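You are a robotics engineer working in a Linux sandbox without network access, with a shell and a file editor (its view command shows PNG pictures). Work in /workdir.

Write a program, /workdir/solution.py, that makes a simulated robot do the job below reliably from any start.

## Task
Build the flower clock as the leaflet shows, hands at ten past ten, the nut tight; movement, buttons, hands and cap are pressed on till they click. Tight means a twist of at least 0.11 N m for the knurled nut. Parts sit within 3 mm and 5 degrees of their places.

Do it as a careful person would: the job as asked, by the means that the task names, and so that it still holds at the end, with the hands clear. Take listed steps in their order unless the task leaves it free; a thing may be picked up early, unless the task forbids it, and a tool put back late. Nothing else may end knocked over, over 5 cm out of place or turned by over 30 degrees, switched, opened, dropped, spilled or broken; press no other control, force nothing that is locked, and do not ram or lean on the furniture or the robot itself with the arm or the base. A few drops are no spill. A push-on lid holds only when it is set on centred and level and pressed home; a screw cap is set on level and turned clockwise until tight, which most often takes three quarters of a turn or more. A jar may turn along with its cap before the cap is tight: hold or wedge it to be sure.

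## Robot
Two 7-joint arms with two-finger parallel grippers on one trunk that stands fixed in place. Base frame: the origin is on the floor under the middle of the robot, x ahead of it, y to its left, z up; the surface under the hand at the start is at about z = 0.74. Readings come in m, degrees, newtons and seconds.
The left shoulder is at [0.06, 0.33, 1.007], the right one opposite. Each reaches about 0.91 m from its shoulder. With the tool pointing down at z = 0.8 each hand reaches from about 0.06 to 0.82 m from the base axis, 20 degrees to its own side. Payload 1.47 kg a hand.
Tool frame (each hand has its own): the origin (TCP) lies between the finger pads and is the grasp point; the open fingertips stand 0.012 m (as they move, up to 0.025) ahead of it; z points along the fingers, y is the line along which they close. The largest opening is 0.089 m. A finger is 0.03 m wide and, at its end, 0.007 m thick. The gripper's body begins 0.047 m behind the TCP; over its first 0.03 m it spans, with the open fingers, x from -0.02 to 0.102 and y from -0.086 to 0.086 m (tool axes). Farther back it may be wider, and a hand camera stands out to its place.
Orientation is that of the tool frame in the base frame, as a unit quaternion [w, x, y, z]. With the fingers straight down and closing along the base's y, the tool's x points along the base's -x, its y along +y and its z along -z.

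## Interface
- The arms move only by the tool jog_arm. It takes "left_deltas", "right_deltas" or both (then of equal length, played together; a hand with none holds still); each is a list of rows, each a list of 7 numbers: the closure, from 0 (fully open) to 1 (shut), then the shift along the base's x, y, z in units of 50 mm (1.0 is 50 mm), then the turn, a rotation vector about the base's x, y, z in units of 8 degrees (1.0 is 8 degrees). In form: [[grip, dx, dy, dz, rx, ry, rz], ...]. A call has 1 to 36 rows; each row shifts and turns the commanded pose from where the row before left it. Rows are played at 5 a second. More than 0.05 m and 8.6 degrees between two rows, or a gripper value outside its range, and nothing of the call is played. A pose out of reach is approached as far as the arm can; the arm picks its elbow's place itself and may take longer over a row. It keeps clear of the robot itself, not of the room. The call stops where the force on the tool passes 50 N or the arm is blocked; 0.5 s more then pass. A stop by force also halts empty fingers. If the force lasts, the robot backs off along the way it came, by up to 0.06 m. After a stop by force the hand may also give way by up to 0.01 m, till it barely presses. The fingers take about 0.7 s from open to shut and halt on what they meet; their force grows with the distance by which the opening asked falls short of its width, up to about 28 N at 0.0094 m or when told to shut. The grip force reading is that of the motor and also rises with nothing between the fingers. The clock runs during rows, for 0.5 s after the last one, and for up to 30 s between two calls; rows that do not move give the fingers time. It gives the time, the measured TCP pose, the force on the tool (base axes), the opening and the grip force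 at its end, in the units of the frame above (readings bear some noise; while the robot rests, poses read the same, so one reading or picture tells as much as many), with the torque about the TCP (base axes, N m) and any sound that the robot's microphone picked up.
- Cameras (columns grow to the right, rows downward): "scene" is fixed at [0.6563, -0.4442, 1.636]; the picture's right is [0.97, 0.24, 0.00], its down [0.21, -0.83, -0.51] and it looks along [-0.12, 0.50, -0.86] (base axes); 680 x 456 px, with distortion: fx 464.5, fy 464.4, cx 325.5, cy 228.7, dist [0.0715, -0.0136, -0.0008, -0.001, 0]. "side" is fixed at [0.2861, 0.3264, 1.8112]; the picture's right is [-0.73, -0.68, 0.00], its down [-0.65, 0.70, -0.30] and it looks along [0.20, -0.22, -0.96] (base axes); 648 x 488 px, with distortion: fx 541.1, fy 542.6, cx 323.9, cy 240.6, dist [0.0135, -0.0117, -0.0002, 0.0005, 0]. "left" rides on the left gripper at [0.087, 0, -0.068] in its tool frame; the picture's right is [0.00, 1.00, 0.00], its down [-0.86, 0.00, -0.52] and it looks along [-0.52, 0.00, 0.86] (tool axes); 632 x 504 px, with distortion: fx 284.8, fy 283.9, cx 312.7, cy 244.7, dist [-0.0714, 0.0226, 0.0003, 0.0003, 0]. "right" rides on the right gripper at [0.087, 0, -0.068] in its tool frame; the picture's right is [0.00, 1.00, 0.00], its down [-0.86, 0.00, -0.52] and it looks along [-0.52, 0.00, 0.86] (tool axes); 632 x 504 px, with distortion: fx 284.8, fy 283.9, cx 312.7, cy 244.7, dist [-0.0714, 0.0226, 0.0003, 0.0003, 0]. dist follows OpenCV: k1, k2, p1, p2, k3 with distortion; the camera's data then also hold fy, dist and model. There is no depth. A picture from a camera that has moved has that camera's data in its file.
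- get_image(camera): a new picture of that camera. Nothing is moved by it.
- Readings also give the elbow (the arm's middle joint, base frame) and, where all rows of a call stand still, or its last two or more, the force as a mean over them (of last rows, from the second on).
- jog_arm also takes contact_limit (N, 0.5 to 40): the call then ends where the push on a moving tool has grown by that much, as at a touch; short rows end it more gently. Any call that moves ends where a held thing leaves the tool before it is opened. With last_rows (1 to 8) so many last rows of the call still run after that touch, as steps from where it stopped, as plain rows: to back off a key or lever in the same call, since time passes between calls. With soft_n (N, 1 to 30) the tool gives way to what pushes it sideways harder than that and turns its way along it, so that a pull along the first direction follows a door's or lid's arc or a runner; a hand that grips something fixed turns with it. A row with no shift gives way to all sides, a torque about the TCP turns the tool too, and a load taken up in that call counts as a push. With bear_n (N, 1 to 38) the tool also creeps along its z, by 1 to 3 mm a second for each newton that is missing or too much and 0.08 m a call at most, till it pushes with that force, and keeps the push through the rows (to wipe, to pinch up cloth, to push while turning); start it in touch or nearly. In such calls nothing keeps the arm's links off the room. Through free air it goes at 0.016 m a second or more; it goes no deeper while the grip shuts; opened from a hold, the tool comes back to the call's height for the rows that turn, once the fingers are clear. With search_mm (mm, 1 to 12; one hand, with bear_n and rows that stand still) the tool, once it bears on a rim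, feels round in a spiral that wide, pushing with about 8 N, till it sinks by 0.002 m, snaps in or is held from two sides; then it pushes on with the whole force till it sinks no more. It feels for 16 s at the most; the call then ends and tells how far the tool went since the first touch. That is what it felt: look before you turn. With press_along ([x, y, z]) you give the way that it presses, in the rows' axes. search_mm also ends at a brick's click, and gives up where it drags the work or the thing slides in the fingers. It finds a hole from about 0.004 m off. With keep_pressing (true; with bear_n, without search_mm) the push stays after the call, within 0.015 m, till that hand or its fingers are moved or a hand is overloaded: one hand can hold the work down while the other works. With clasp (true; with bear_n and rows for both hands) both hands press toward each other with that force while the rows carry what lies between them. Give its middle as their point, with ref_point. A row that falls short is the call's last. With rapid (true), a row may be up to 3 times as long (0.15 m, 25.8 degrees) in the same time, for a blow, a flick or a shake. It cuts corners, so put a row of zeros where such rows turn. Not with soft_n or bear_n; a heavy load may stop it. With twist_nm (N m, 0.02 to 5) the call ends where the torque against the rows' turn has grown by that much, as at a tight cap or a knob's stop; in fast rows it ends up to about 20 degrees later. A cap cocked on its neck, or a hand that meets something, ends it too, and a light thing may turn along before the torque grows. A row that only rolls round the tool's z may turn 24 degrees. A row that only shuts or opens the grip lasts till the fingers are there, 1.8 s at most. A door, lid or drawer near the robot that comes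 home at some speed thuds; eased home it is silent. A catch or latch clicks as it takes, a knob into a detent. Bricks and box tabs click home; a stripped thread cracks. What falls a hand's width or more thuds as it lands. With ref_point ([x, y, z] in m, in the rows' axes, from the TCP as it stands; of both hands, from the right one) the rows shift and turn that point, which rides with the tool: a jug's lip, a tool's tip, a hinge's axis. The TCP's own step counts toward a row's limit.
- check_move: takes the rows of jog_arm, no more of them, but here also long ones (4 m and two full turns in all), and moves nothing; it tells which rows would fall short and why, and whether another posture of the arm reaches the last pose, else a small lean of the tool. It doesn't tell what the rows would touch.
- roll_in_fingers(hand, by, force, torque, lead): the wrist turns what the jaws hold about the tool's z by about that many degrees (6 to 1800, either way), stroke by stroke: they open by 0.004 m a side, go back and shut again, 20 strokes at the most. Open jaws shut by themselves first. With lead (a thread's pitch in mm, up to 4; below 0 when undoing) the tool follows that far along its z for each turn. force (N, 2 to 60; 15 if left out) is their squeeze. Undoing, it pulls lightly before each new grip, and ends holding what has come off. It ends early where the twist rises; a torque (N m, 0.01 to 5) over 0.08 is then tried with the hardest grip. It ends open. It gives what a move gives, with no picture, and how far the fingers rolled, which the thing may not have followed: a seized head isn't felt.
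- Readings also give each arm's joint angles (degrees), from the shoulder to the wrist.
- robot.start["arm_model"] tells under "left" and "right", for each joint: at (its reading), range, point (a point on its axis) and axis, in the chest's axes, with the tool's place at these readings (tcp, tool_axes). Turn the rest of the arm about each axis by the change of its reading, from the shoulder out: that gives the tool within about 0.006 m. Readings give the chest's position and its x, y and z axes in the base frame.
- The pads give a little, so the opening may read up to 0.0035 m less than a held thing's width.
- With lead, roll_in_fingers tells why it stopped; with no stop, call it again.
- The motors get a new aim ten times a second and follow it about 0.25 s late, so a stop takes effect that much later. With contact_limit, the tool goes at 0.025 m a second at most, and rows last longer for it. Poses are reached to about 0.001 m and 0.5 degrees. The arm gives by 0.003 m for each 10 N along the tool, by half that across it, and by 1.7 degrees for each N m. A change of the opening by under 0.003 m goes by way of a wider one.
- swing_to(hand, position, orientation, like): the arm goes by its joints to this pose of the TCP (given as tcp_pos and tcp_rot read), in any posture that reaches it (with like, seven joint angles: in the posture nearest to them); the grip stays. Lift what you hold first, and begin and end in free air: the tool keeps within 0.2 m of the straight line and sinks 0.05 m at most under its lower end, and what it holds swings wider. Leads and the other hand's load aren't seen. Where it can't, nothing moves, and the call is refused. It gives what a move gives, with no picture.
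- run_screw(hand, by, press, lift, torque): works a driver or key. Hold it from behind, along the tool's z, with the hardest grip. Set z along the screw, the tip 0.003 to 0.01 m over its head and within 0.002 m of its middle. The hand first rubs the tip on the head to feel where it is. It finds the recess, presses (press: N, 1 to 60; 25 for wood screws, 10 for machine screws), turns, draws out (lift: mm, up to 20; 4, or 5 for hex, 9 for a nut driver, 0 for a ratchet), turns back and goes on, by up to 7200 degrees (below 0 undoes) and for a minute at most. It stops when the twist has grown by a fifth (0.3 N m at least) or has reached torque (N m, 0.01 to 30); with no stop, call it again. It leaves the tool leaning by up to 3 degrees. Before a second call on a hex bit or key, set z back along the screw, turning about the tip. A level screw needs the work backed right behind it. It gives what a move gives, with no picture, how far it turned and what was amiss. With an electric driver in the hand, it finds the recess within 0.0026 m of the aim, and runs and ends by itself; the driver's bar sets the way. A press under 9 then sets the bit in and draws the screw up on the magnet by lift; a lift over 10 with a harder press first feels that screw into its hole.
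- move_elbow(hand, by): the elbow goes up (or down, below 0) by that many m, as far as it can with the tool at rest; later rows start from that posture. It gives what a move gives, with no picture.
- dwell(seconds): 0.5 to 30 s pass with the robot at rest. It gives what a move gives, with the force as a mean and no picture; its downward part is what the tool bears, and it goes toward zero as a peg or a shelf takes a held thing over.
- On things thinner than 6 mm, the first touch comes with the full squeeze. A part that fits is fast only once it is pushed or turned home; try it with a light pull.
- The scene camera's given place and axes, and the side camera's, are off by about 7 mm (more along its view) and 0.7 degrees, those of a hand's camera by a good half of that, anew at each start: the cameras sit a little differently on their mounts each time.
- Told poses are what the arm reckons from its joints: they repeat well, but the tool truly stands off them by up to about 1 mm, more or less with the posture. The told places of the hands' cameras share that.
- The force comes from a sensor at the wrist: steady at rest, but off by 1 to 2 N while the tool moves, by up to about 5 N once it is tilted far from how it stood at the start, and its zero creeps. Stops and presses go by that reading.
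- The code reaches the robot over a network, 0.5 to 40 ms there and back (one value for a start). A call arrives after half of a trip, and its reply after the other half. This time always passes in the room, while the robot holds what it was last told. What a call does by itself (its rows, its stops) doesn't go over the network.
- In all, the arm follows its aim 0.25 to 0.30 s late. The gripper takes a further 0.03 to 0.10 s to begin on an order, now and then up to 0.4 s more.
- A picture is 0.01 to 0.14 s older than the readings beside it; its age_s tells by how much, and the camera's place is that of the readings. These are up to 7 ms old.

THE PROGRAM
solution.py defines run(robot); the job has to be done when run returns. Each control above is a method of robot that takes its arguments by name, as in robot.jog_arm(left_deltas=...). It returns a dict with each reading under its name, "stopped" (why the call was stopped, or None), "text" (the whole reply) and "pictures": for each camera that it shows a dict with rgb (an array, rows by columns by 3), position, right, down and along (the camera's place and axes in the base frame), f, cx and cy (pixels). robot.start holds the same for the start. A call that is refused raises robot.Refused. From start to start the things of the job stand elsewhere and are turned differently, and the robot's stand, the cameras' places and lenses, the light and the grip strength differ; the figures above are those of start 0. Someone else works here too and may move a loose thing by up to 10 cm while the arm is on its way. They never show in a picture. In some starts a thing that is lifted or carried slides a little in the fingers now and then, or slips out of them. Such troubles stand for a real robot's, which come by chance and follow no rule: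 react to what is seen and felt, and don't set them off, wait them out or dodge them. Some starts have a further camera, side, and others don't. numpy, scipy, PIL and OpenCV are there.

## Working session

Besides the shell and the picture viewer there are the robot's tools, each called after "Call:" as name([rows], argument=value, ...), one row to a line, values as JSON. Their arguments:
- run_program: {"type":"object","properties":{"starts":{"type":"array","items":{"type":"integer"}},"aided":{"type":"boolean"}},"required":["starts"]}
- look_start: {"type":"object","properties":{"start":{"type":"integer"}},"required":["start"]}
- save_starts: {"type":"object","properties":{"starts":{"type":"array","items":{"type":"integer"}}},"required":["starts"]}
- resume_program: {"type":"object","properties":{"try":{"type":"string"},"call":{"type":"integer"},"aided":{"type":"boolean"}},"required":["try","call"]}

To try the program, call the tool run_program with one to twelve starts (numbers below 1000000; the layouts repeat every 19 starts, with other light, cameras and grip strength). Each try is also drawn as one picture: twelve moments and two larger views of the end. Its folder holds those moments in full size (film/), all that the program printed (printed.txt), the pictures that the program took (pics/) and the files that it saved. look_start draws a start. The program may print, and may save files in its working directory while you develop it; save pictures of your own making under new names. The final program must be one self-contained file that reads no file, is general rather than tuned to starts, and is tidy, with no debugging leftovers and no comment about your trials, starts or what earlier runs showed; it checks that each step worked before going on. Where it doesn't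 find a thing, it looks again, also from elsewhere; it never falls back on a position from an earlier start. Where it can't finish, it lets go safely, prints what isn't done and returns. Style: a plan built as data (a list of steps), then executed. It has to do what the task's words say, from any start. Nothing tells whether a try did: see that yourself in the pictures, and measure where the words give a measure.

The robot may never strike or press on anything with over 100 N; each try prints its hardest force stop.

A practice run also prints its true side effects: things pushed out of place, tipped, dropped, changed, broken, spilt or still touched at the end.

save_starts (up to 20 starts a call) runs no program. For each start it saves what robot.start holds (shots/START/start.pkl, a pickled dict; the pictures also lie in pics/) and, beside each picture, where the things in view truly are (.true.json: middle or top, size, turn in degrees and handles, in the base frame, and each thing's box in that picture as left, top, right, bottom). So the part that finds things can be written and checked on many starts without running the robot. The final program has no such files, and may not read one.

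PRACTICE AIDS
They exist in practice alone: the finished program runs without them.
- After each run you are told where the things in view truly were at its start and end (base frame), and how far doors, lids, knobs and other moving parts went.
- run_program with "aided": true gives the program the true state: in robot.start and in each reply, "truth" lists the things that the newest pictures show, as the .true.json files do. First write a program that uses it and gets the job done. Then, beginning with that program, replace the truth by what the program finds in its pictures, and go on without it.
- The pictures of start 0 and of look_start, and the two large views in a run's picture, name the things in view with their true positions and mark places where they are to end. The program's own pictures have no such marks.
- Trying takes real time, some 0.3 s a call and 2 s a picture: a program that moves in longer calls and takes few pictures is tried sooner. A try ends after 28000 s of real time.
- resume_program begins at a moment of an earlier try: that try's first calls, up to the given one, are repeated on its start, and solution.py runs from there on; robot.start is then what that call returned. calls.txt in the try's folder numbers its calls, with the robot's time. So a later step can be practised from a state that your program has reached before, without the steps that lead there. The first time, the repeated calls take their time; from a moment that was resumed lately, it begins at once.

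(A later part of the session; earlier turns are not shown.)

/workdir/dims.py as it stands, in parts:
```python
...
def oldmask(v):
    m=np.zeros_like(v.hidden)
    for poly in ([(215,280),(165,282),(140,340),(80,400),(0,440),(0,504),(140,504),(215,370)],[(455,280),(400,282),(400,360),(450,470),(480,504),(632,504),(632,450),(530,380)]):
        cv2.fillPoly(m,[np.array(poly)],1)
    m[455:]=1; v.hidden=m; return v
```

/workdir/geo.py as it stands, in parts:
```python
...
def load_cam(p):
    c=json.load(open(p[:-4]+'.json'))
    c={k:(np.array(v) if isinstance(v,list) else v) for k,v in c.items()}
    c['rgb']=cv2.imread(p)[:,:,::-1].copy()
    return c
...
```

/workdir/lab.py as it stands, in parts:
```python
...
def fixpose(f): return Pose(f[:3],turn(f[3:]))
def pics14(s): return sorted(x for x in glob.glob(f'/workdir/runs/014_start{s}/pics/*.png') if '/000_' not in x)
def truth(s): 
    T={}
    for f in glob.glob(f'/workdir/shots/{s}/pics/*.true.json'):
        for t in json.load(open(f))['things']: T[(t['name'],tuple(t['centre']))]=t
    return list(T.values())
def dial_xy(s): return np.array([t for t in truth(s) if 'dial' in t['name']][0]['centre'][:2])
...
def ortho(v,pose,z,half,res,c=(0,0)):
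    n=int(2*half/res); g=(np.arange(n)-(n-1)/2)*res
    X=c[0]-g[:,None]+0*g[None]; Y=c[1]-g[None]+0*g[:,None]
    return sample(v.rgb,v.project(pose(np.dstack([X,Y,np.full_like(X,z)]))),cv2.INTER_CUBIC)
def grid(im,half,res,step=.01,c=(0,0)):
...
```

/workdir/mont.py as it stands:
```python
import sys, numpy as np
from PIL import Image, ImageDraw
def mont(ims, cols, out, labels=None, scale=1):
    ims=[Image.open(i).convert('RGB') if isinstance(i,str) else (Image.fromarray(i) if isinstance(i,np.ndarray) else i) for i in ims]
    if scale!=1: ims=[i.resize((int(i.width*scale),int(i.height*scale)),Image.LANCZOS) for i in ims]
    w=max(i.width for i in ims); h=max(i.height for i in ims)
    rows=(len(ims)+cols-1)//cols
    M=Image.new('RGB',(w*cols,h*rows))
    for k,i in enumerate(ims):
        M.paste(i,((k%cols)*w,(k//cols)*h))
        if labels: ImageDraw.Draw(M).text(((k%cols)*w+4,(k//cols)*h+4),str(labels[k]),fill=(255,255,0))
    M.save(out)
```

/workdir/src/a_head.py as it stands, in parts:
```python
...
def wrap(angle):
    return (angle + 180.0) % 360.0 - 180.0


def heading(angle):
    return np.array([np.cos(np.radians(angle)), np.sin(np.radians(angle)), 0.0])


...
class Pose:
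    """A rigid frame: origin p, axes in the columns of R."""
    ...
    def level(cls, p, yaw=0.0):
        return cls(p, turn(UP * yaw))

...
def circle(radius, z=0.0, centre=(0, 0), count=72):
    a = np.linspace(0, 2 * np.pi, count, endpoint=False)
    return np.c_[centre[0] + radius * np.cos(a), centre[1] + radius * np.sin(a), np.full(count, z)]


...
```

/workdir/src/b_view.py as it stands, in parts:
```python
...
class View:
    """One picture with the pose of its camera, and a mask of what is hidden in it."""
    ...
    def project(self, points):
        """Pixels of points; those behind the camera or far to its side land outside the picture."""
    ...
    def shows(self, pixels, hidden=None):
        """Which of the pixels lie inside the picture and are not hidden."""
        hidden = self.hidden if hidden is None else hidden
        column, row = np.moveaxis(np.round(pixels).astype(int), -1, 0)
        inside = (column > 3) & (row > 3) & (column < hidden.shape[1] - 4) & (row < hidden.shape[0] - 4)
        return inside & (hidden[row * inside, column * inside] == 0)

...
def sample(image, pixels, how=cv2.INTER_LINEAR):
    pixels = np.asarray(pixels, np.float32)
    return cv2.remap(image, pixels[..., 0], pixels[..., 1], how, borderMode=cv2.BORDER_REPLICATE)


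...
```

View /workdir/v/m.png

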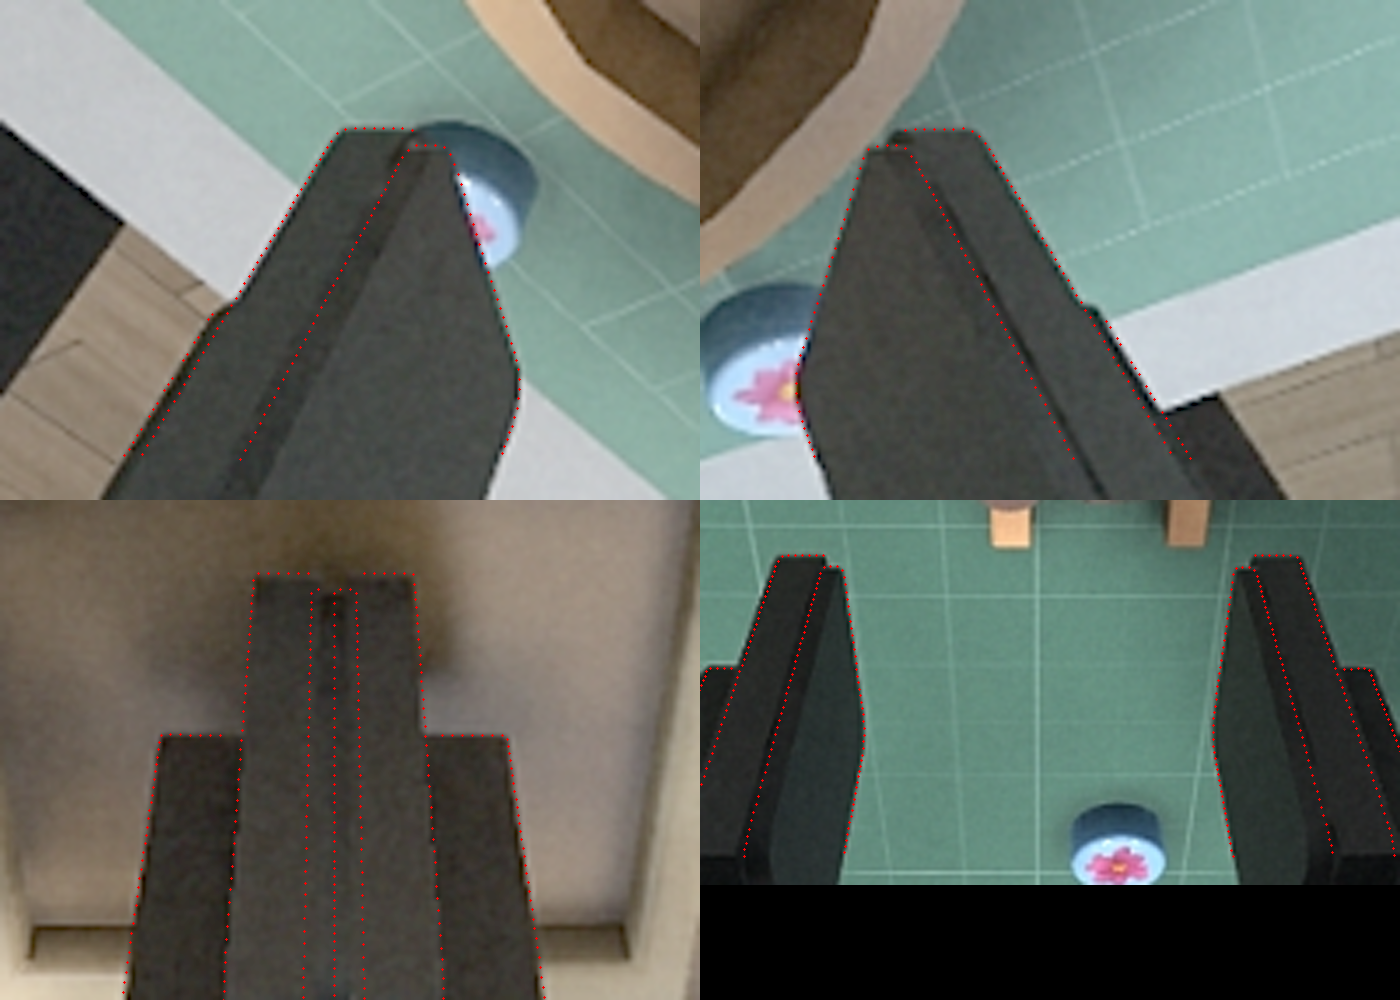

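```bash
cd /workdir
python - <<'E'
from lab import *
for s in range(19):
    T={}
    for t in truth(s): T.setdefault(t['name'],[]).append(t)
    f=lambda n:' '.join(f"({t['centre'][0]:.3f},{t['centre'][1]:.3f},{t['centre'][2]:.3f} y{t.get('yaw',0):.0f} t{t.get('tilt',0):.0f})" for t in T.get(n,[])[:1])
    print(s,'dial',f('clock dial'),'mov',f('clock movement'),'nut',f('knurled nut'))
print(set(t['name'] for s in range(19) for t in truth(s)))
E
```

```text
0 dial (0.552,0.420,0.774 y-55 t0) mov (0.658,-0.259,0.774 y-93 t0) nut (0.552,0.265,0.753 y-90 t0)
1 dial (0.602,0.320,0.774 y-55 t0) mov (0.524,-0.182,0.774 y-62 t0) nut (0.602,0.165,0.753 y-90 t0)
2 dial (0.502,0.420,0.774 y-55 t0) mov (0.594,-0.039,0.774 y0 t0) nut (0.502,0.265,0.753 y-90 t0)
3 dial (0.652,0.370,0.774 y-55 t0) mov (0.653,-0.076,0.774 y93 t0) nut (0.652,0.215,0.753 y-90 t0)
4 dial (0.602,0.370,0.774 y-55 t0) mov (0.664,-0.085,0.774 y106 t0) nut (0.479,0.146,0.753 y118 t0)
5 dial (0.602,0.420,0.774 y-55 t0) mov (0.610,-0.275,0.774 y108 t0) nut (0.602,0.265,0.753 y-90 t0)
6 dial (0.602,0.370,0.774 y-55 t0) mov (0.817,-0.203,0.765 y79 t0) nut (0.471,0.110,0.753 y-146 t0)
7 dial (0.602,0.320,0.774 y-55 t0) mov (0.694,-0.139,0.774 y0 t0) nut (0.602,0.165,0.753 y-90 t0)
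8 dial (0.602,0.320,0.774 y-55 t0) mov (0.663,-0.116,0.774 y113 t0) nut (0.602,0.165,0.753 y-90 t0)
9 dial (0.552,0.470,0.774 y-55 t0) mov (0.669,-0.035,0.774 y-103 t0) nut (0.415,0.195,0.753 y0 t0)
10 dial (0.552,0.420,0.774 y-55 t0) mov (0.619,-0.058,0.774 y164 t0) nut (0.471,0.339,0.753 y173 t0)
11 dial (0.652,0.370,0.774 y-55 t0) mov (0.880,-0.270,0.765 y38 t0) nut (0.652,0.215,0.753 y-90 t0)
12 dial (0.552,0.320,0.774 y-55 t0) mov (0.664,-0.187,0.774 y-176 t0) nut (0.430,0.085,0.753 y-79 t0)
13 dial (0.602,0.320,0.774 y-55 t0) mov (0.598,-0.153,0.774 y14 t0) nut (0.602,0.165,0.753 y-90 t0)
14 dial (0.502,0.320,0.774 y-55 t0) mov (0.591,-0.192,0.774 y17 t0) nut (0.502,0.165,0.753 y-90 t0)
15 dial (0.502,0.420,0.774 y-55 t0) mov (0.531,-0.088,0.774 y88 t0) nut (0.502,0.265,0.753 y-90 t0)
16 dial (0.652,0.270,0.774 y-55 t0) mov (0.737,-0.228,0.774 y175 t0) nut (0.652,0.115,0.753 y-90 t0)
17 dial (0.652,0.370,0.774 y-55 t0) mov (0.719,-0.133,0.774 y-46 t0) nut (0.652,0.215,0.753 y-90 t0)
18 dial (0.602,0.320,0.774 y-55 t0) mov (0.560,-0.232,0.774 y-21 t0) nut (0.602,0.165,0.753 y-90 t0)
{'clock movement', 'yellow flower button', 'rubber washer', 'knurled nut', 'blue flower button', 'purple flower button', 'brass washer', 'pink flower button', 'clock dial'}
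```

```bash
cd /workdir && cat > t14.py <<'E'
from dims import *
C=pickle.load(open('v/corr14.pkl','rb'))
def V(s,i):
    h='left' if i in(0,2,4,6,8,9) else 'right'
    return oldmask(View(load_cam(pics14(s)[i]),fixpose(C.get((s,h),np.zeros(6)))))
if __name__=='__main__':
    ims=[]
    for s in (1,2,5,6,7,10,11,12):
        v=V(s,5); ims.append(v.rgb[:420])
    mont(ims,3,'v/m.png')
E
python t14.py
```

```text
(no output)
```

View /workdir/v/m.png

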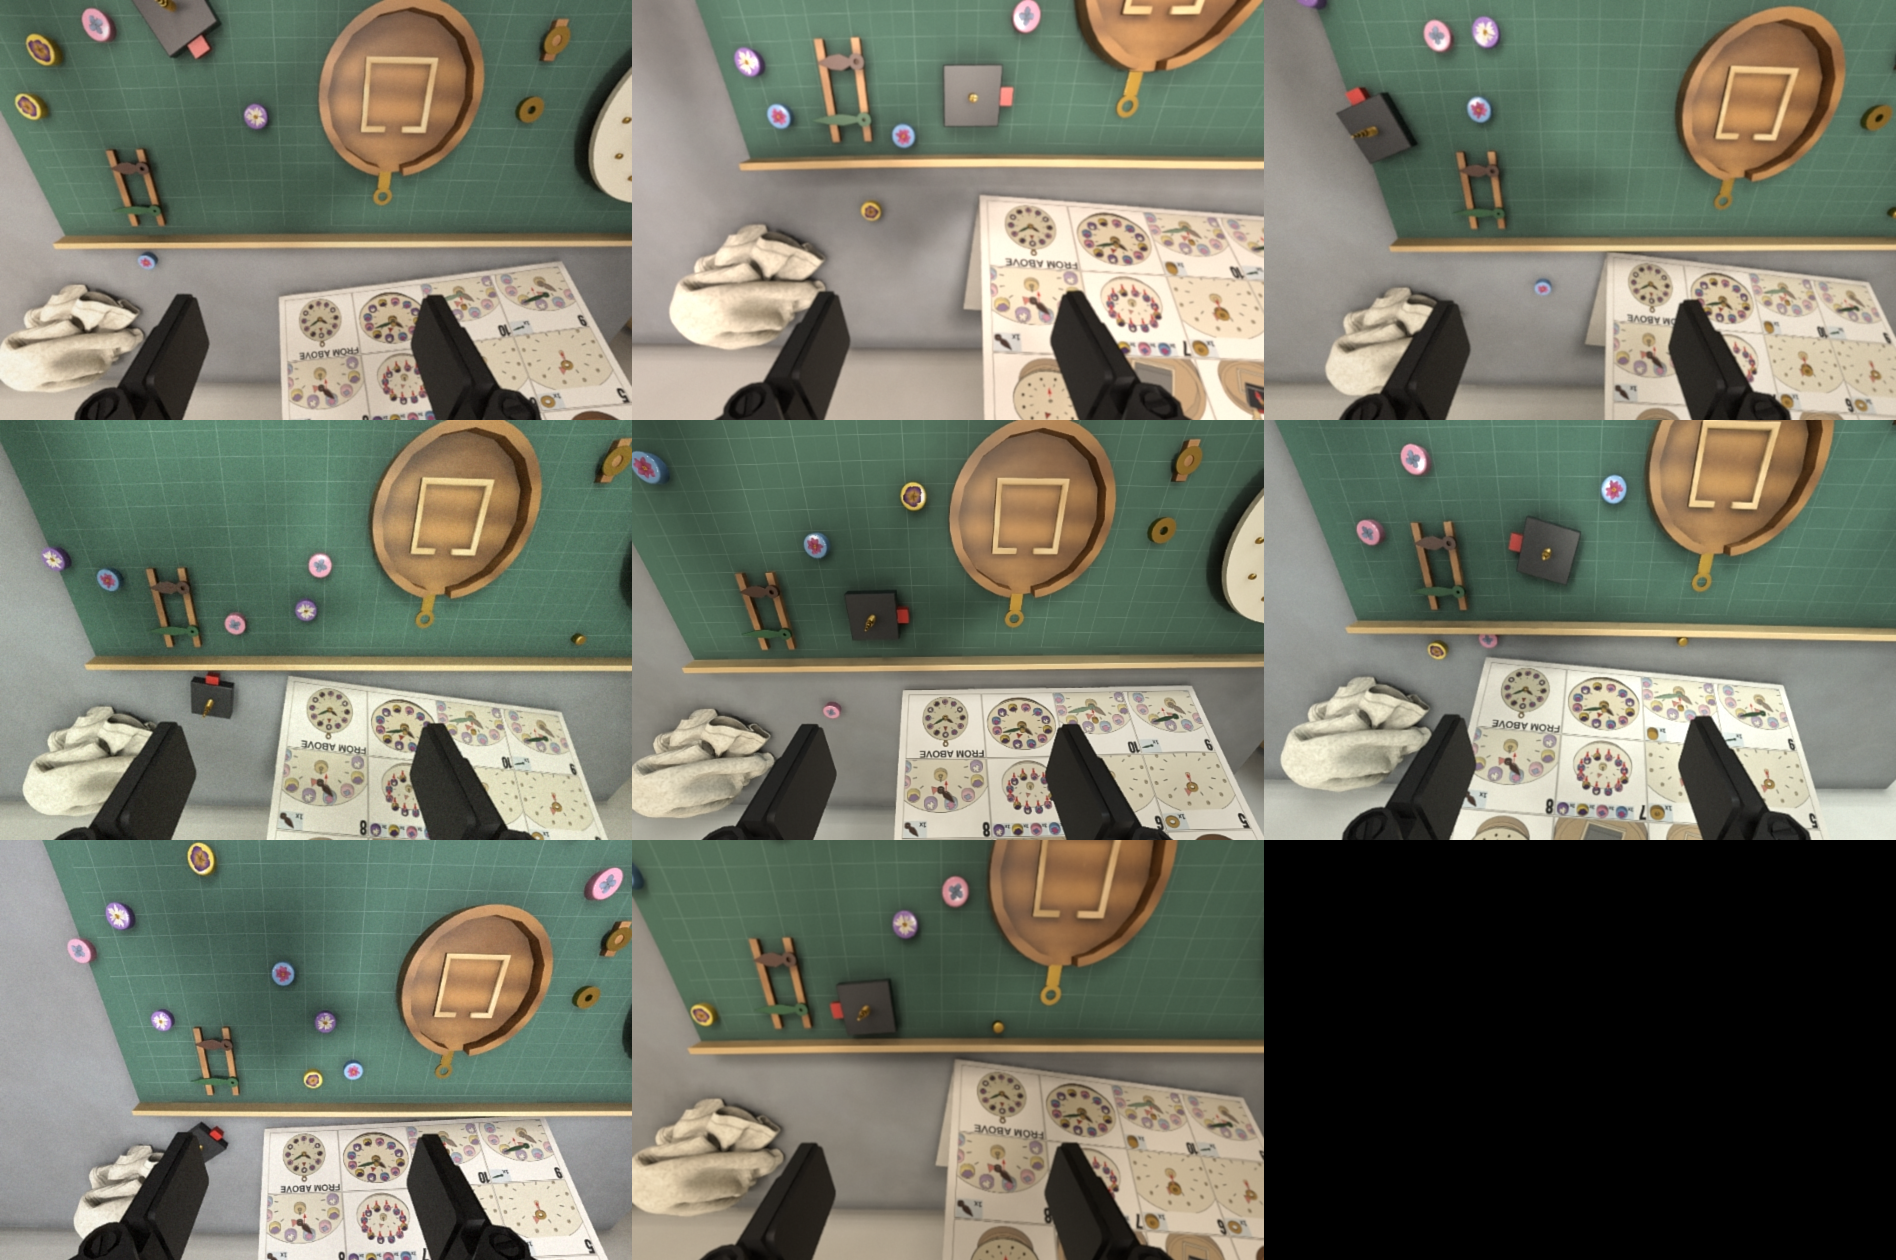

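```bash
cd /workdir && cat > t15.py <<'E'
from t14 import *
sift=cv2.SIFT_create(); ref=V(3,5).rgb
def feats(im):
    g=cv2.resize(cv2.cvtColor(im,cv2.COLOR_RGB2GRAY),None,fx=2,fy=2,interpolation=cv2.INTER_CUBIC); k,d=sift.detectAndCompute(g,None); return np.array([p.pt for p in k])/2,d
k0,d0=feats(ref); m=(k0[:,1]>300)&(k0[:,0]>230)&(k0[:,0]<520); k0,d0=k0[m],d0[m]
ims=[]
for s in range(1,13):
    best=None
    for i in (5,3,10,2,4):
        im=V(s,i).rgb; k,d=feats(im); M=[a for a,b in cv2.BFMatcher().knnMatch(d0,d,k=2) if a.distance<.8*b.distance]
        if len(M)<8: continue
        H,inl=cv2.findHomography(k0[[a.queryIdx for a in M]],k[[a.trainIdx for a in M]],cv2.RANSAC,2.5)
        if H is not None and (best is None or inl.sum()>best[0]): best=(inl.sum(),H,im)
    A=np.array([[1/3,0,240],[0,1/3,298],[0,0,1]])
    ims.append(cv2.warpPerspective(best[2],best[1]@A,(480,420),flags=cv2.WARP_INVERSE_MAP|cv2.INTER_CUBIC)[::-1,::-1].copy())
mont(ims,4,'v/m.png',labels=range(1,13))
E
python t15.py
```

```text
(no output)
```

View /workdir/v/m.png

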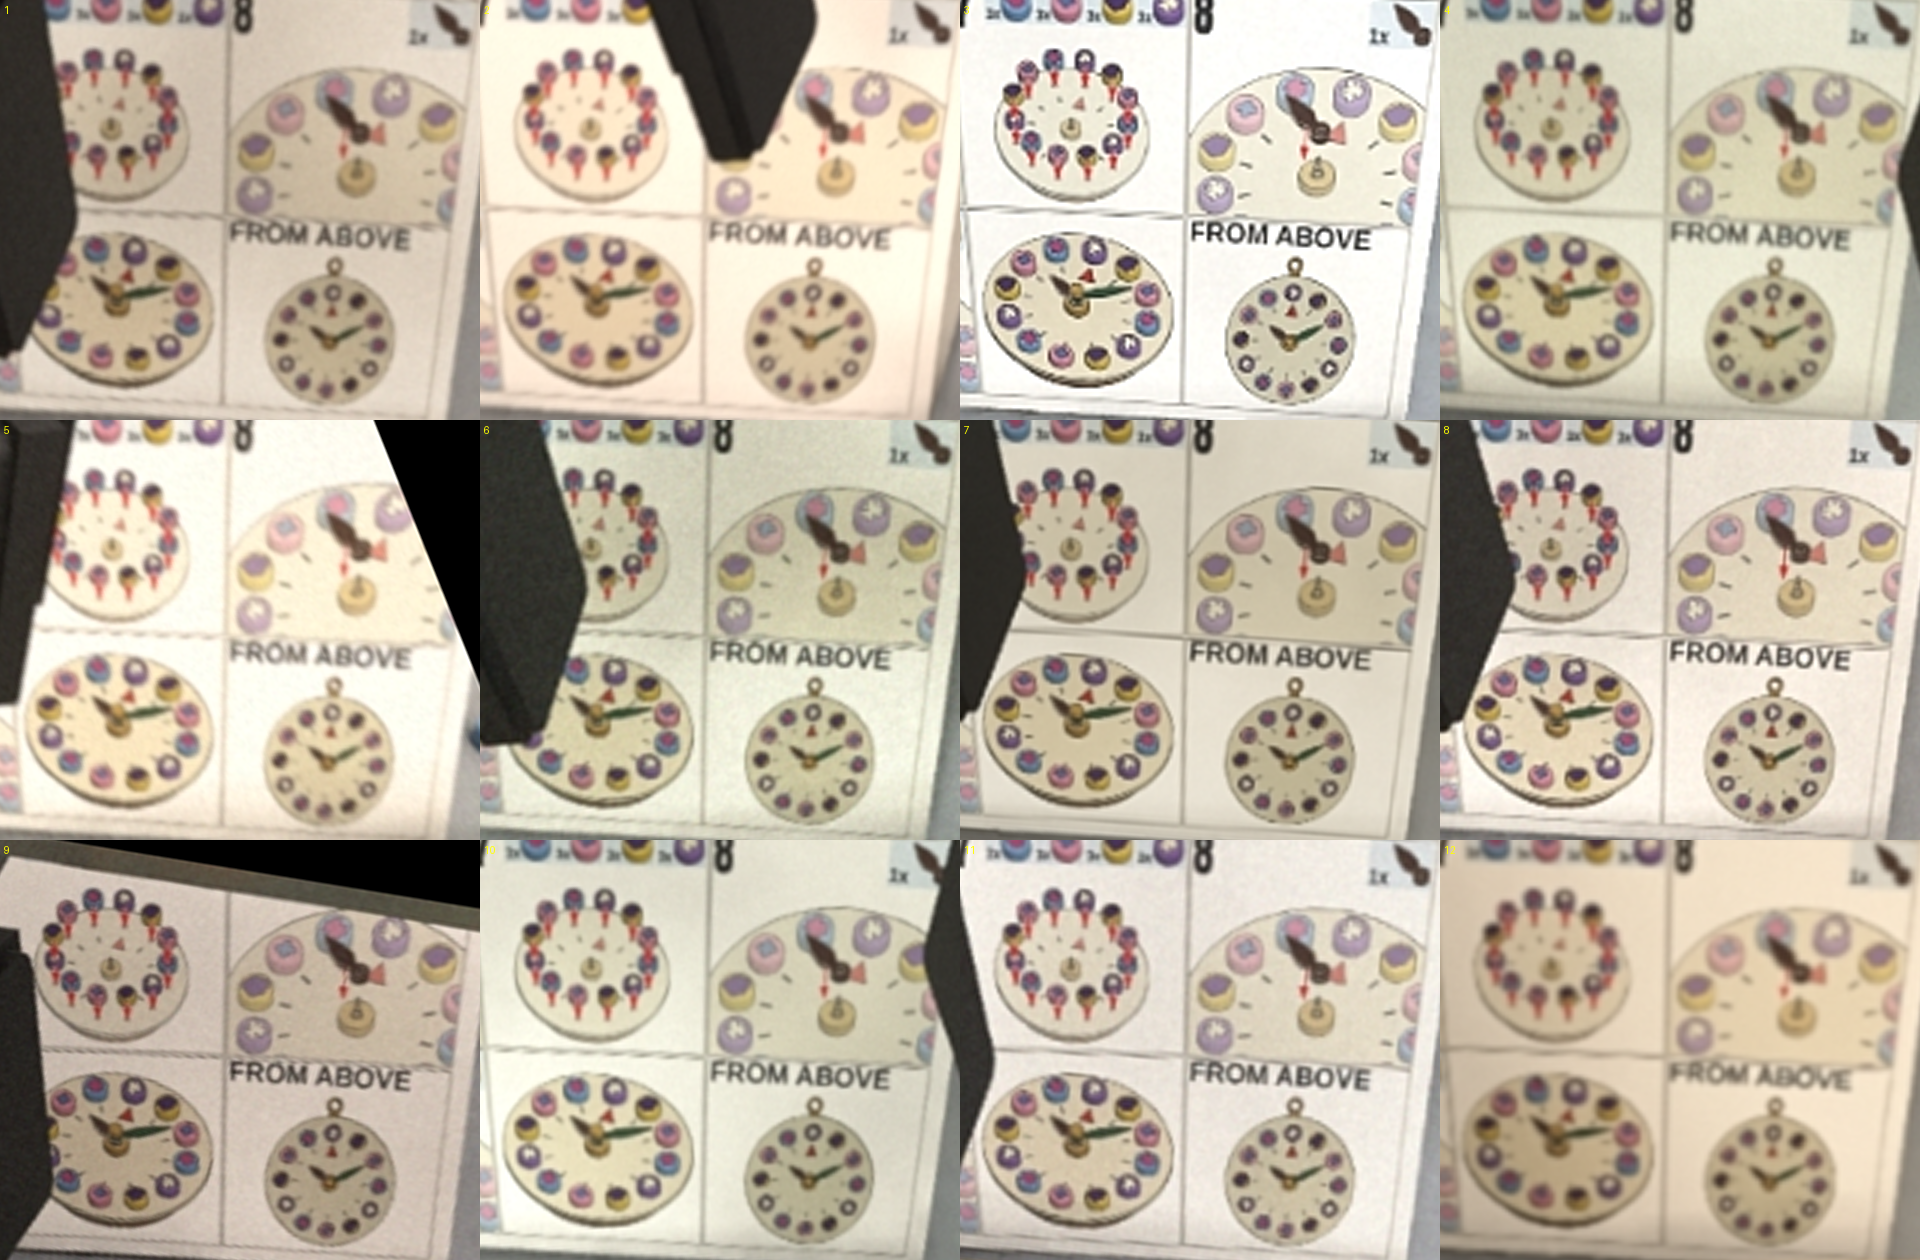

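```bash
cd /workdir && cat > t16.py <<'E'
from t14 import *
S={}
def add(n,v,P,g):
    uv=v.project(P); ok=v.shows(uv)
    if ok.sum(): S.setdefault(n,[]).append(sample(v.smooth,uv[ok][None])[0]*g)
mats=[]
for s in range(1,13):
    T=truth(s); D=dial_xy(s); c=D-[.01,.3]
    for i in range(15):
        if s==9 and i not in(0,2,4,6,8,9): continue
        v=V(s,i); hsv=cv2.cvtColor(v.smooth/255,cv2.COLOR_RGB2HSV)
        m=(hsv[...,0]>100)&(hsv[...,0]<180)&(hsv[...,1]>.2)&(v.hidden==0)&(hsv[...,2]>.15)
        if m.sum()<3000: continue
        med=np.median(v.smooth[m],0); mats.append(np.r_[s,i,med,np.log(med[[0,2]]/med[1])]); g=np.array([72,115,92])/med
        S.setdefault('mat',[]).append(v.smooth[m][::400]*g)
        for t in T:
            p=np.array(t['centre']); n=t['name'].split()[0]
            if t.get('tilt',0)>3: continue
            d=np.linalg.norm(p-v.camera.p)
            if d>.45: continue
            if 'button' in t['name']: add(n,v,p+circle(.0105,.005,count=12),g); add(n+'F',v,p+circle(.005,.005,count=12),g)
            elif n=='rubber': add(n,v,p+circle(.009,.001,count=12),g)
            elif n in('brass','knurled'): add('brass',v,p+circle(.008,.001 if n=='brass' else .004,count=12),g)
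            elif 'dial' in t['name']: add('dial',v,circle(.085,.7795,D,24),g); add('red',v,circle(.002,.7795,D+.044*heading(35)[:2],6),g)
        add('case',v,circle(.074,.774,c,24),g); add('case',v,circle(.015,.757,c,12),g)
        add('table',v,circle(.01,.74,(c[0]+.05,c[1]-.46),12),g)
        add('rail',v,np.array([(c[0]+.162,c[1]+y,.771) for y in np.arange(-.3,.3,.05)]),g)
mats=np.array(mats)
for s in range(1,13):
    for idx in((0,2,4,6,8,9),(1,3,5,7,10,11,12,13,14)):
        k=(mats[:,0]==s)&np.isin(mats[:,1],idx)
        if k.any(): print(s,mats[k,2:5].mean(0).round(),mats[k,3].min().round(),mats[k,3].max().round(),mats[k,5:].mean(0).round(2),mats[k,5:].std(0).round(2),end='   ')
    print()
im=np.full((900,1400,3),255,np.uint8)
col=dict(mat=(0,140,0),purple=(120,0,200),pink=(255,100,170),blue=(0,120,255),yellow=(230,210,0),brass=(130,100,0),case=(200,90,30),rail=(0,200,200),dial=(0,0,0),table=(150,150,150),red=(255,0,0),rubber=(60,60,120))
for n,c in col.items():
    X=np.vstack(S[n]); hsv=cv2.cvtColor((X[None]/255).astype(np.float32),cv2.COLOR_RGB2HSV)[0]
    for h,sa,va in hsv[::1+len(hsv)//900]: cv2.circle(im,(int(((h+30)%360)/360*1400),int(899-sa*899)),2,c,-1)
for n in S:
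    X=np.vstack(S[n]); hsv=cv2.cvtColor((X[None]/255).astype(np.float32),cv2.COLOR_RGB2HSV)[0]; h0=np.median(hsv[:,0]); hsv[:,0]=h0+wrap(hsv[:,0]-h0)
    print(n,len(X),*[np.percentile(hsv[:,k],[3,15,50,85,97]).round(2 if k else 0) for k in range(3)])
for h in range(0,360,30): x=int(((h+30)%360)/360*1400); cv2.line(im,(x,0),(x,899),(220,220,220)); cv2.putText(im,str(h),(x,15),0,.5,(0,0,0))
mont([im],1,'v/m.png')
E
python t16.py
```

```text
1 [ 91. 116.  97.] 92.0 135.0 [-0.24 -0.18] [0. 0.]   1 [ 85. 112.  94.] 103.0 124.0 [-0.27 -0.17] [0. 0.]   
2 [ 91. 120. 101.] 97.0 142.0 [-0.28 -0.16] [0.04 0.04]   2 [100. 130. 110.] 118.0 138.0 [-0.26 -0.17] [0.01 0.01]   
3 [ 80. 110.  98.] 89.0 139.0 [-0.32 -0.11] [0.01 0.  ]   3 [ 97. 137. 124.] 129.0 154.0 [-0.35 -0.1 ] [0.02 0.02]   
4 [ 92. 115.  89.] 103.0 127.0 [-0.22 -0.26] [0.01 0.  ]   4 [ 85. 117.  96.] 97.0 135.0 [-0.32 -0.2 ] [0.01 0.  ]   
5 [103. 135. 111.] 124.0 139.0 [-0.27 -0.19] [0.01 0.  ]   5 [ 91. 121. 100.] 114.0 132.0 [-0.28 -0.18] [0. 0.]   
6 [ 91. 130. 111.] 114.0 142.0 [-0.35 -0.16] [0.01 0.  ]   6 [ 83. 117.  97.] 104.0 129.0 [-0.35 -0.19] [0. 0.]   
7 [ 78. 105.  86.] 97.0 111.0 [-0.29 -0.2 ] [0. 0.]   7 [ 79. 105.  86.] 95.0 120.0 [-0.29 -0.21] [0.01 0.  ]   
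8 [ 85. 115. 100.] 95.0 127.0 [-0.3  -0.14] [0.01 0.  ]   8 [ 95. 126. 107.] 114.0 137.0 [-0.28 -0.16] [0.01 0.  ]   
9 [ 90. 121. 105.] 115.0 130.0 [-0.3  -0.14] [0. 0.]   
10 [73. 98. 83.] 89.0 109.0 [-0.3  -0.17] [0.01 0.  ]   10 [ 84. 116.  97.] 97.0 133.0 [-0.32 -0.17] [0.01 0.01]   
11 [ 94. 126. 111.] 110.0 164.0 [-0.29 -0.13] [0.01 0.01]   11 [ 88. 121. 106.] 103.0 129.0 [-0.31 -0.13] [0.01 0.  ]   
12 [75. 96. 77.] 86.0 106.0 [-0.25 -0.22] [0. 0.]   12 [ 82. 105.  84.] 93.0 112.0 [-0.25 -0.22] [0.01 0.  ]   
mat 36988 [144. 146. 148. 149. 150.] [0.34 0.36 0.37 0.38 0.39] [0.29 0.38 0.45 0.49 0.54]
rubber 704 [ 88. 115. 133. 145. 158.] [0.11 0.12 0.14 0.16 0.2 ] [0.17 0.19 0.22 0.26 0.35]
brass 2107 [ 50.  51.  54.  66. 123.] [0.19 0.45 0.6  0.64 0.66] [0.37 0.47 0.58 0.81 1.03]
dial 1436 [ 88.  94. 105. 137. 157.] [0.12 0.15 0.17 0.19 0.21] [0.55 0.68 0.86 0.96 1.06]
red 360 [ 5.  6.  7.  9. 13.] [0.53 0.61 0.71 0.74 0.76] [0.35 0.45 0.53 0.64 0.68]
case 3668 [40. 42. 44. 47. 64.] [0.27 0.38 0.46 0.51 0.55] [0.13 0.42 0.56 0.65 0.73]
rail 808 [59. 65. 72. 81. 90.] [0.25 0.28 0.3  0.32 0.35] [0.42 0.57 0.68 0.79 0.86]
purple 1627 [ 98. 209. 242. 253. 257.] [0.1  0.15 0.21 0.27 0.3 ] [0.15 0.49 0.63 0.73 0.81]
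purpleF 1628 [ 80.  95. 123. 169. 225.] [0.06 0.08 0.12 0.17 0.22] [0.14 0.68 0.81 0.91 1.  ]
yellow 1575 [ 51.  62.  70.  84. 119.] [0.15 0.25 0.41 0.52 0.6 ] [0.14 0.49 0.67 0.79 0.89]
yellowF 1586 [-17.  27.  41.  49. 114.] [0.14 0.2  0.32 0.42 0.5 ] [0.15 0.42 0.51 0.59 0.66]
blue 1234 [ 87. 180. 194. 199. 206.] [0.17 0.25 0.35 0.39 0.43] [0.14 0.56 0.7  0.82 0.93]
blueF 1259 [218. 271. 327. 340. 445.] [0.11 0.16 0.26 0.37 0.42] [0.15 0.51 0.58 0.67 0.75]
pink 1732 [253. 339. 352. 392. 501.] [0.02 0.05 0.11 0.17 0.22] [0.39 0.57 0.68 0.78 0.85]
pinkF 1733 [115. 194. 212. 309. 339.] [0.03 0.05 0.1  0.18 0.25] [0.45 0.54 0.63 0.72 0.8 ]
table 735 [136. 141. 145. 148. 151.] [0.13 0.14 0.15 0.15 0.17] [0.44 0.53 0.61 0.69 0.74]
```

View /workdir/v/m.png

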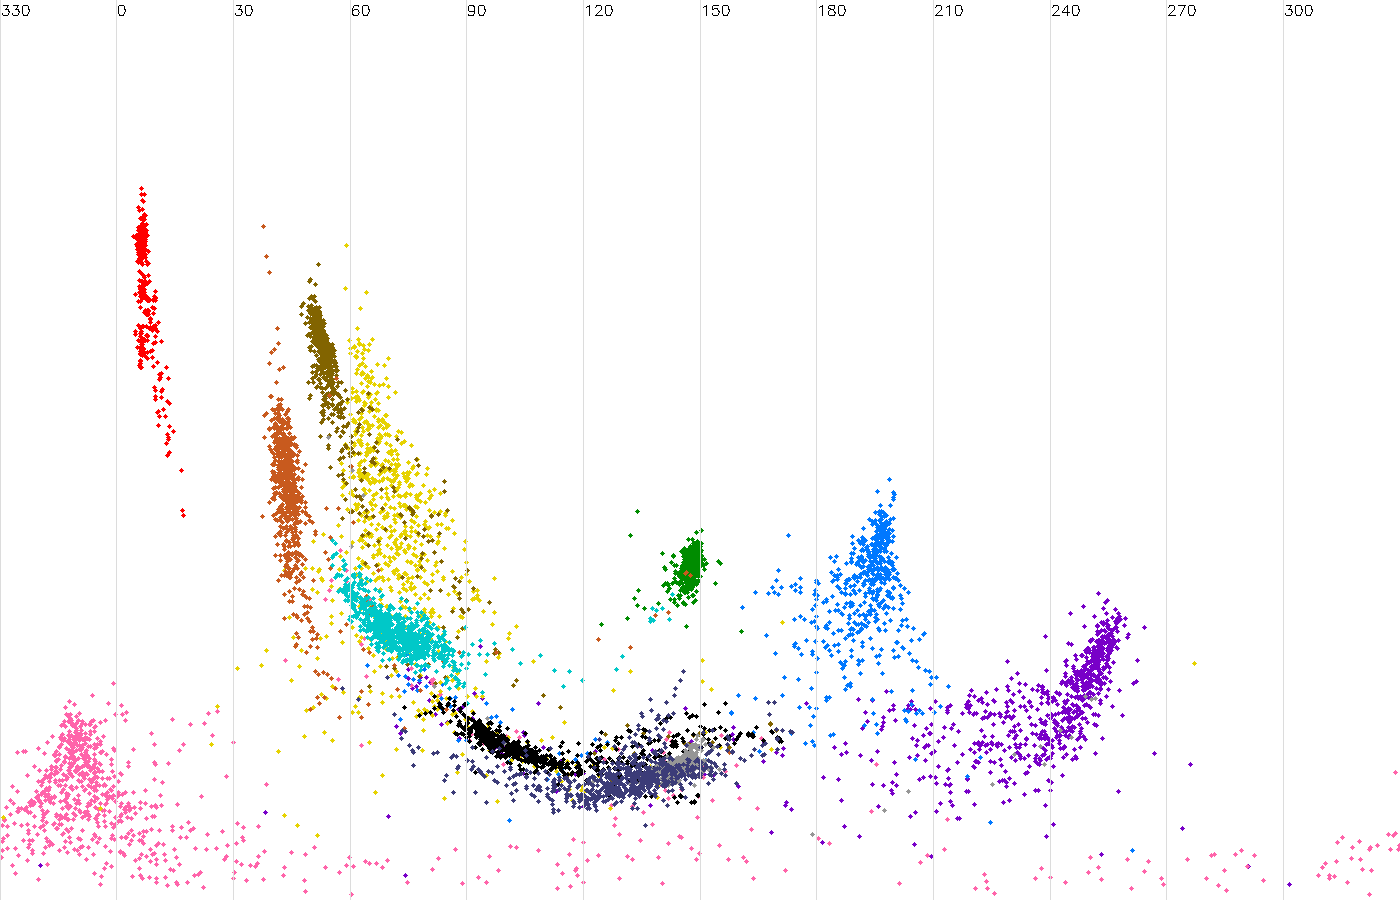

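```bash
cd /workdir && cat > t17.py <<'E'
from t14 import *
REF=np.array([85,115,99.])
def balanced(v):
    hsv=cv2.cvtColor(v.smooth/255,cv2.COLOR_RGB2HSV)
    m=(hsv[...,0]>100)&(hsv[...,0]<180)&(hsv[...,1]>.17)&(hsv[...,2]>.15)
    med=np.median(v.smooth[m],0); return (v.smooth*(REF/med)).astype(np.float32)
if __name__=='__main__':
    ims=[]
    for s in (1,2,3,6,10,12):
        v=V(s,5); b=cv2.GaussianBlur(balanced(v),(0,0),1); w=np.log(b[...,0]+5)-np.log(b[...,2]+5)
        ims.append(cv2.applyColorMap(np.clip((w+.1)/.3*255,0,255).astype(np.uint8),cv2.COLORMAP_TURBO)[:420,:,::-1].copy())
    mont(ims,3,'v/m.png')
    for s in range(1,13):
        if s==9: continue
        c=dial_xy(s)-[.01,.3]; v=V(s,14); b=balanced(v); hsv=cv2.cvtColor(b/255,cv2.COLOR_RGB2HSV)
        im=ortho(v,Pose.level((*c,0)),.76,.05,.0004,(.1,-.29))
        ims.append(grid(im,.05,.0004,c=(.1,-.29)))
    mont(ims[6:],6,'v/m2.png')
E
python t17.py
```

```text
(no output)
```

View /workdir/v/m.png

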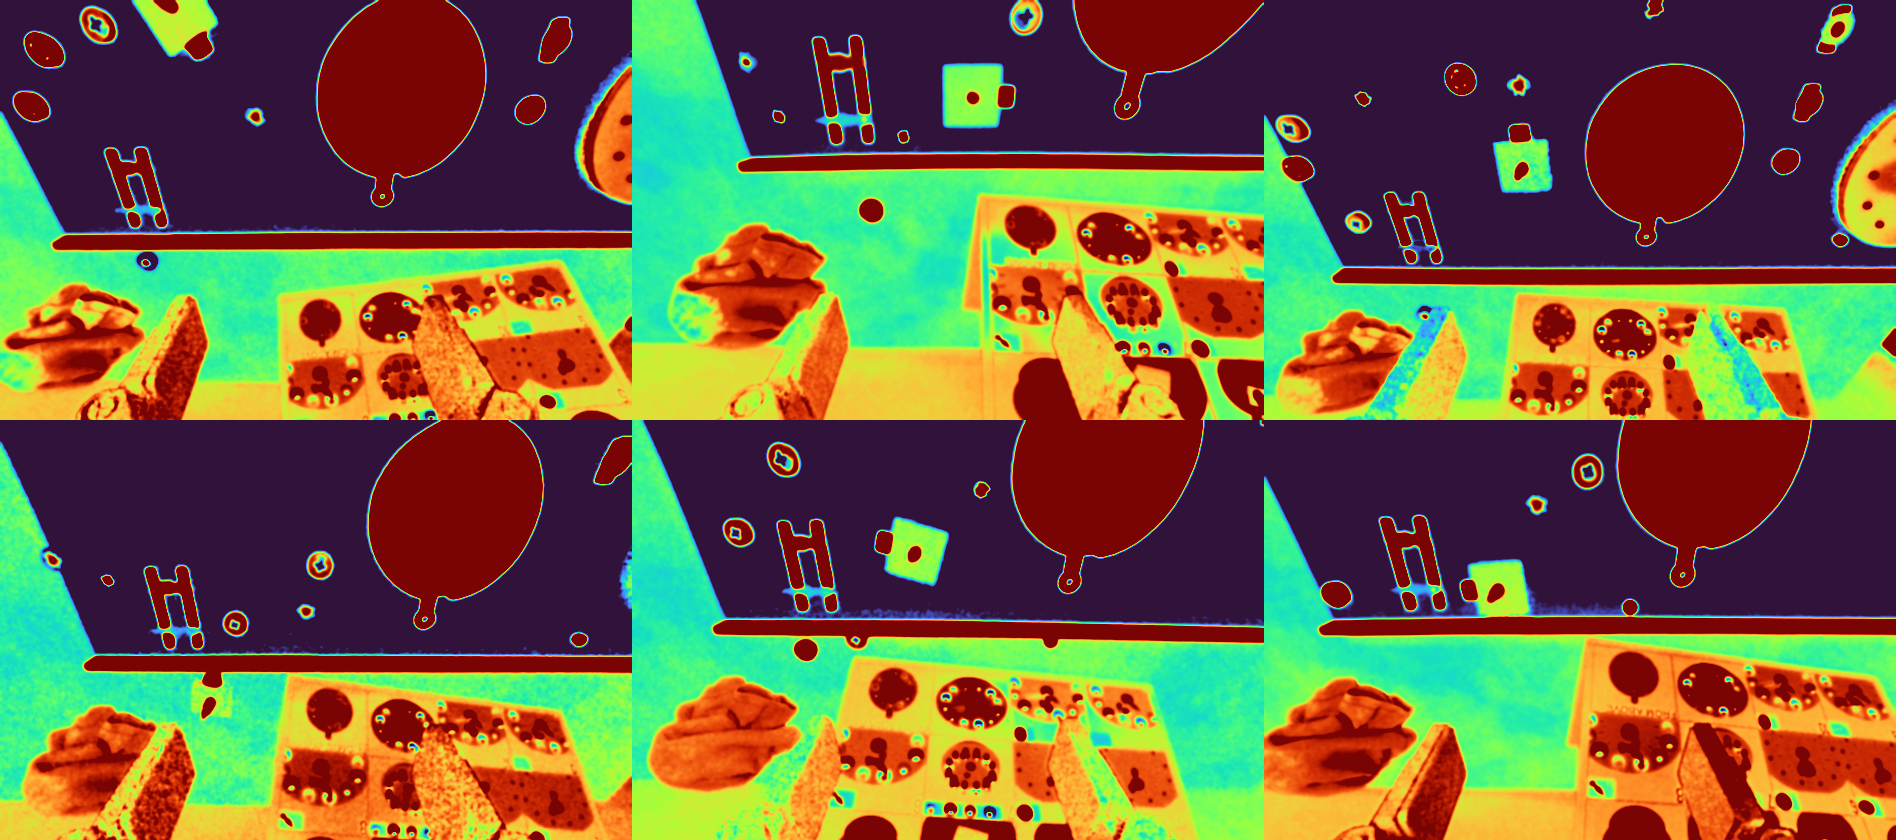

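View /workdir/v/m2.png

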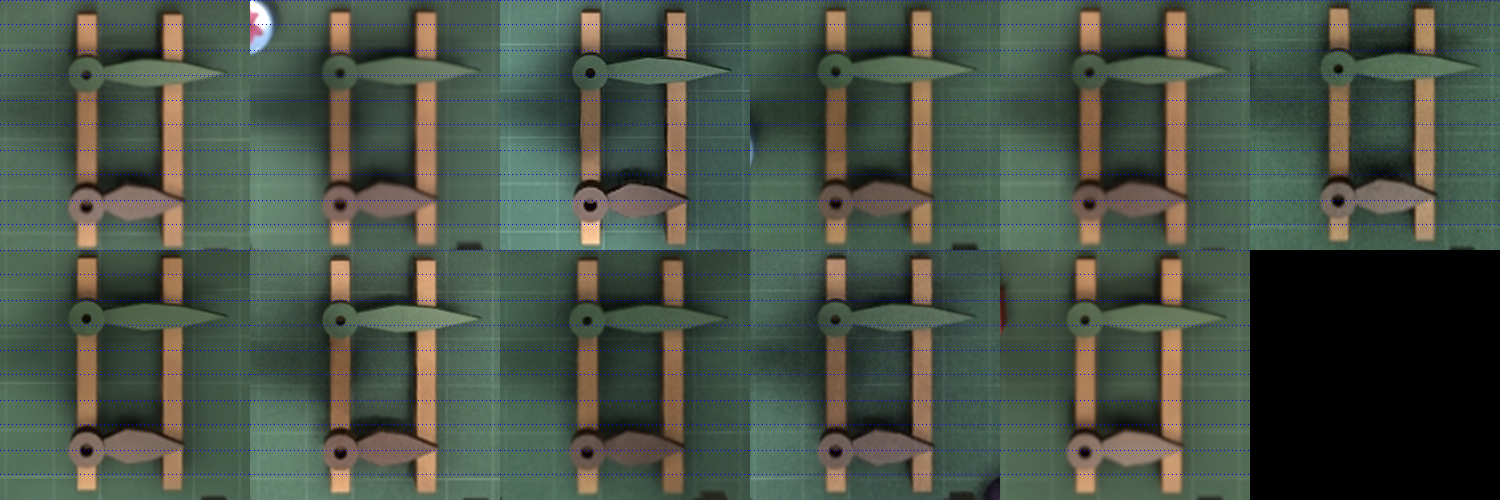

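```bash
cd /workdir && cat > t18.py <<'E'
from t14 import *
s=3; c=dial_xy(s)-[.01,.3]
def og(v,z,half,res,cc,step=.01):
    im=ortho(v,Pose.level((*c,0)),z,half,res,cc); return grid(im,half,res,step,c=cc)
ims=[og(V(s,1),.749,.06,.0003,(-.15,-.36)),og(V(s,0),.749,.06,.0003,(-.15,.42)),og(V(s,3),.771,.06,.0003,(.15,-.36)),og(V(s,2),.771,.06,.0003,(.15,.42)),og(V(s,9),.757,.06,.0003,(-.08,.145)),og(V(s,14),.757,.06,.0003,(.1,-.28))]
import glob
f=sorted(glob.glob('runs/008_start0/pics/*left.png')); print(f)
def cr(p,b,k): im=load_cam(p)['rgb'][b[1]:b[3],b[0]:b[2]]; return cv2.resize((255*(im/255.)**.7).astype(np.uint8),None,fx=k,fy=k,interpolation=cv2.INTER_CUBIC)
mont(ims,3,'v/m.png')
print(sorted(glob.glob('runs/005_start0/pics/*.png')), sorted(glob.glob('runs/013_start0/film/*'))[-3:])
E
python t18.py
```

```text
['runs/008_start0/pics/094_left.png', 'runs/008_start0/pics/099_left.png', 'runs/008_start0/pics/110_left.png', 'runs/008_start0/pics/112_left.png', 'runs/008_start0/pics/143_left.png']
['runs/005_start0/pics/000_left.png', 'runs/005_start0/pics/000_right.png', 'runs/005_start0/pics/000_scene.png', 'runs/005_start0/pics/000_side.png', 'runs/005_start0/pics/009_right.png', 'runs/005_start0/pics/014_right.png', 'runs/005_start0/pics/016_right.png', 'runs/005_start0/pics/021_right.png', 'runs/005_start0/pics/024_right.png', 'runs/005_start0/pics/027_right.png', 'runs/005_start0/pics/034_right.png', 'runs/005_start0/pics/037_right.png', 'runs/005_start0/pics/043_left.png', 'runs/005_start0/pics/048_left.png', 'runs/005_start0/pics/050_left.png', 'runs/005_start0/pics/055_left.png', 'runs/005_start0/pics/058_left.png', 'runs/005_start0/pics/061_left.png', 'runs/005_start0/pics/064_left.png'] ['runs/013_start0/film/09_440s.png', 'runs/013_start0/film/10_440s.png', 'runs/013_start0/film/11_460s.png']
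```

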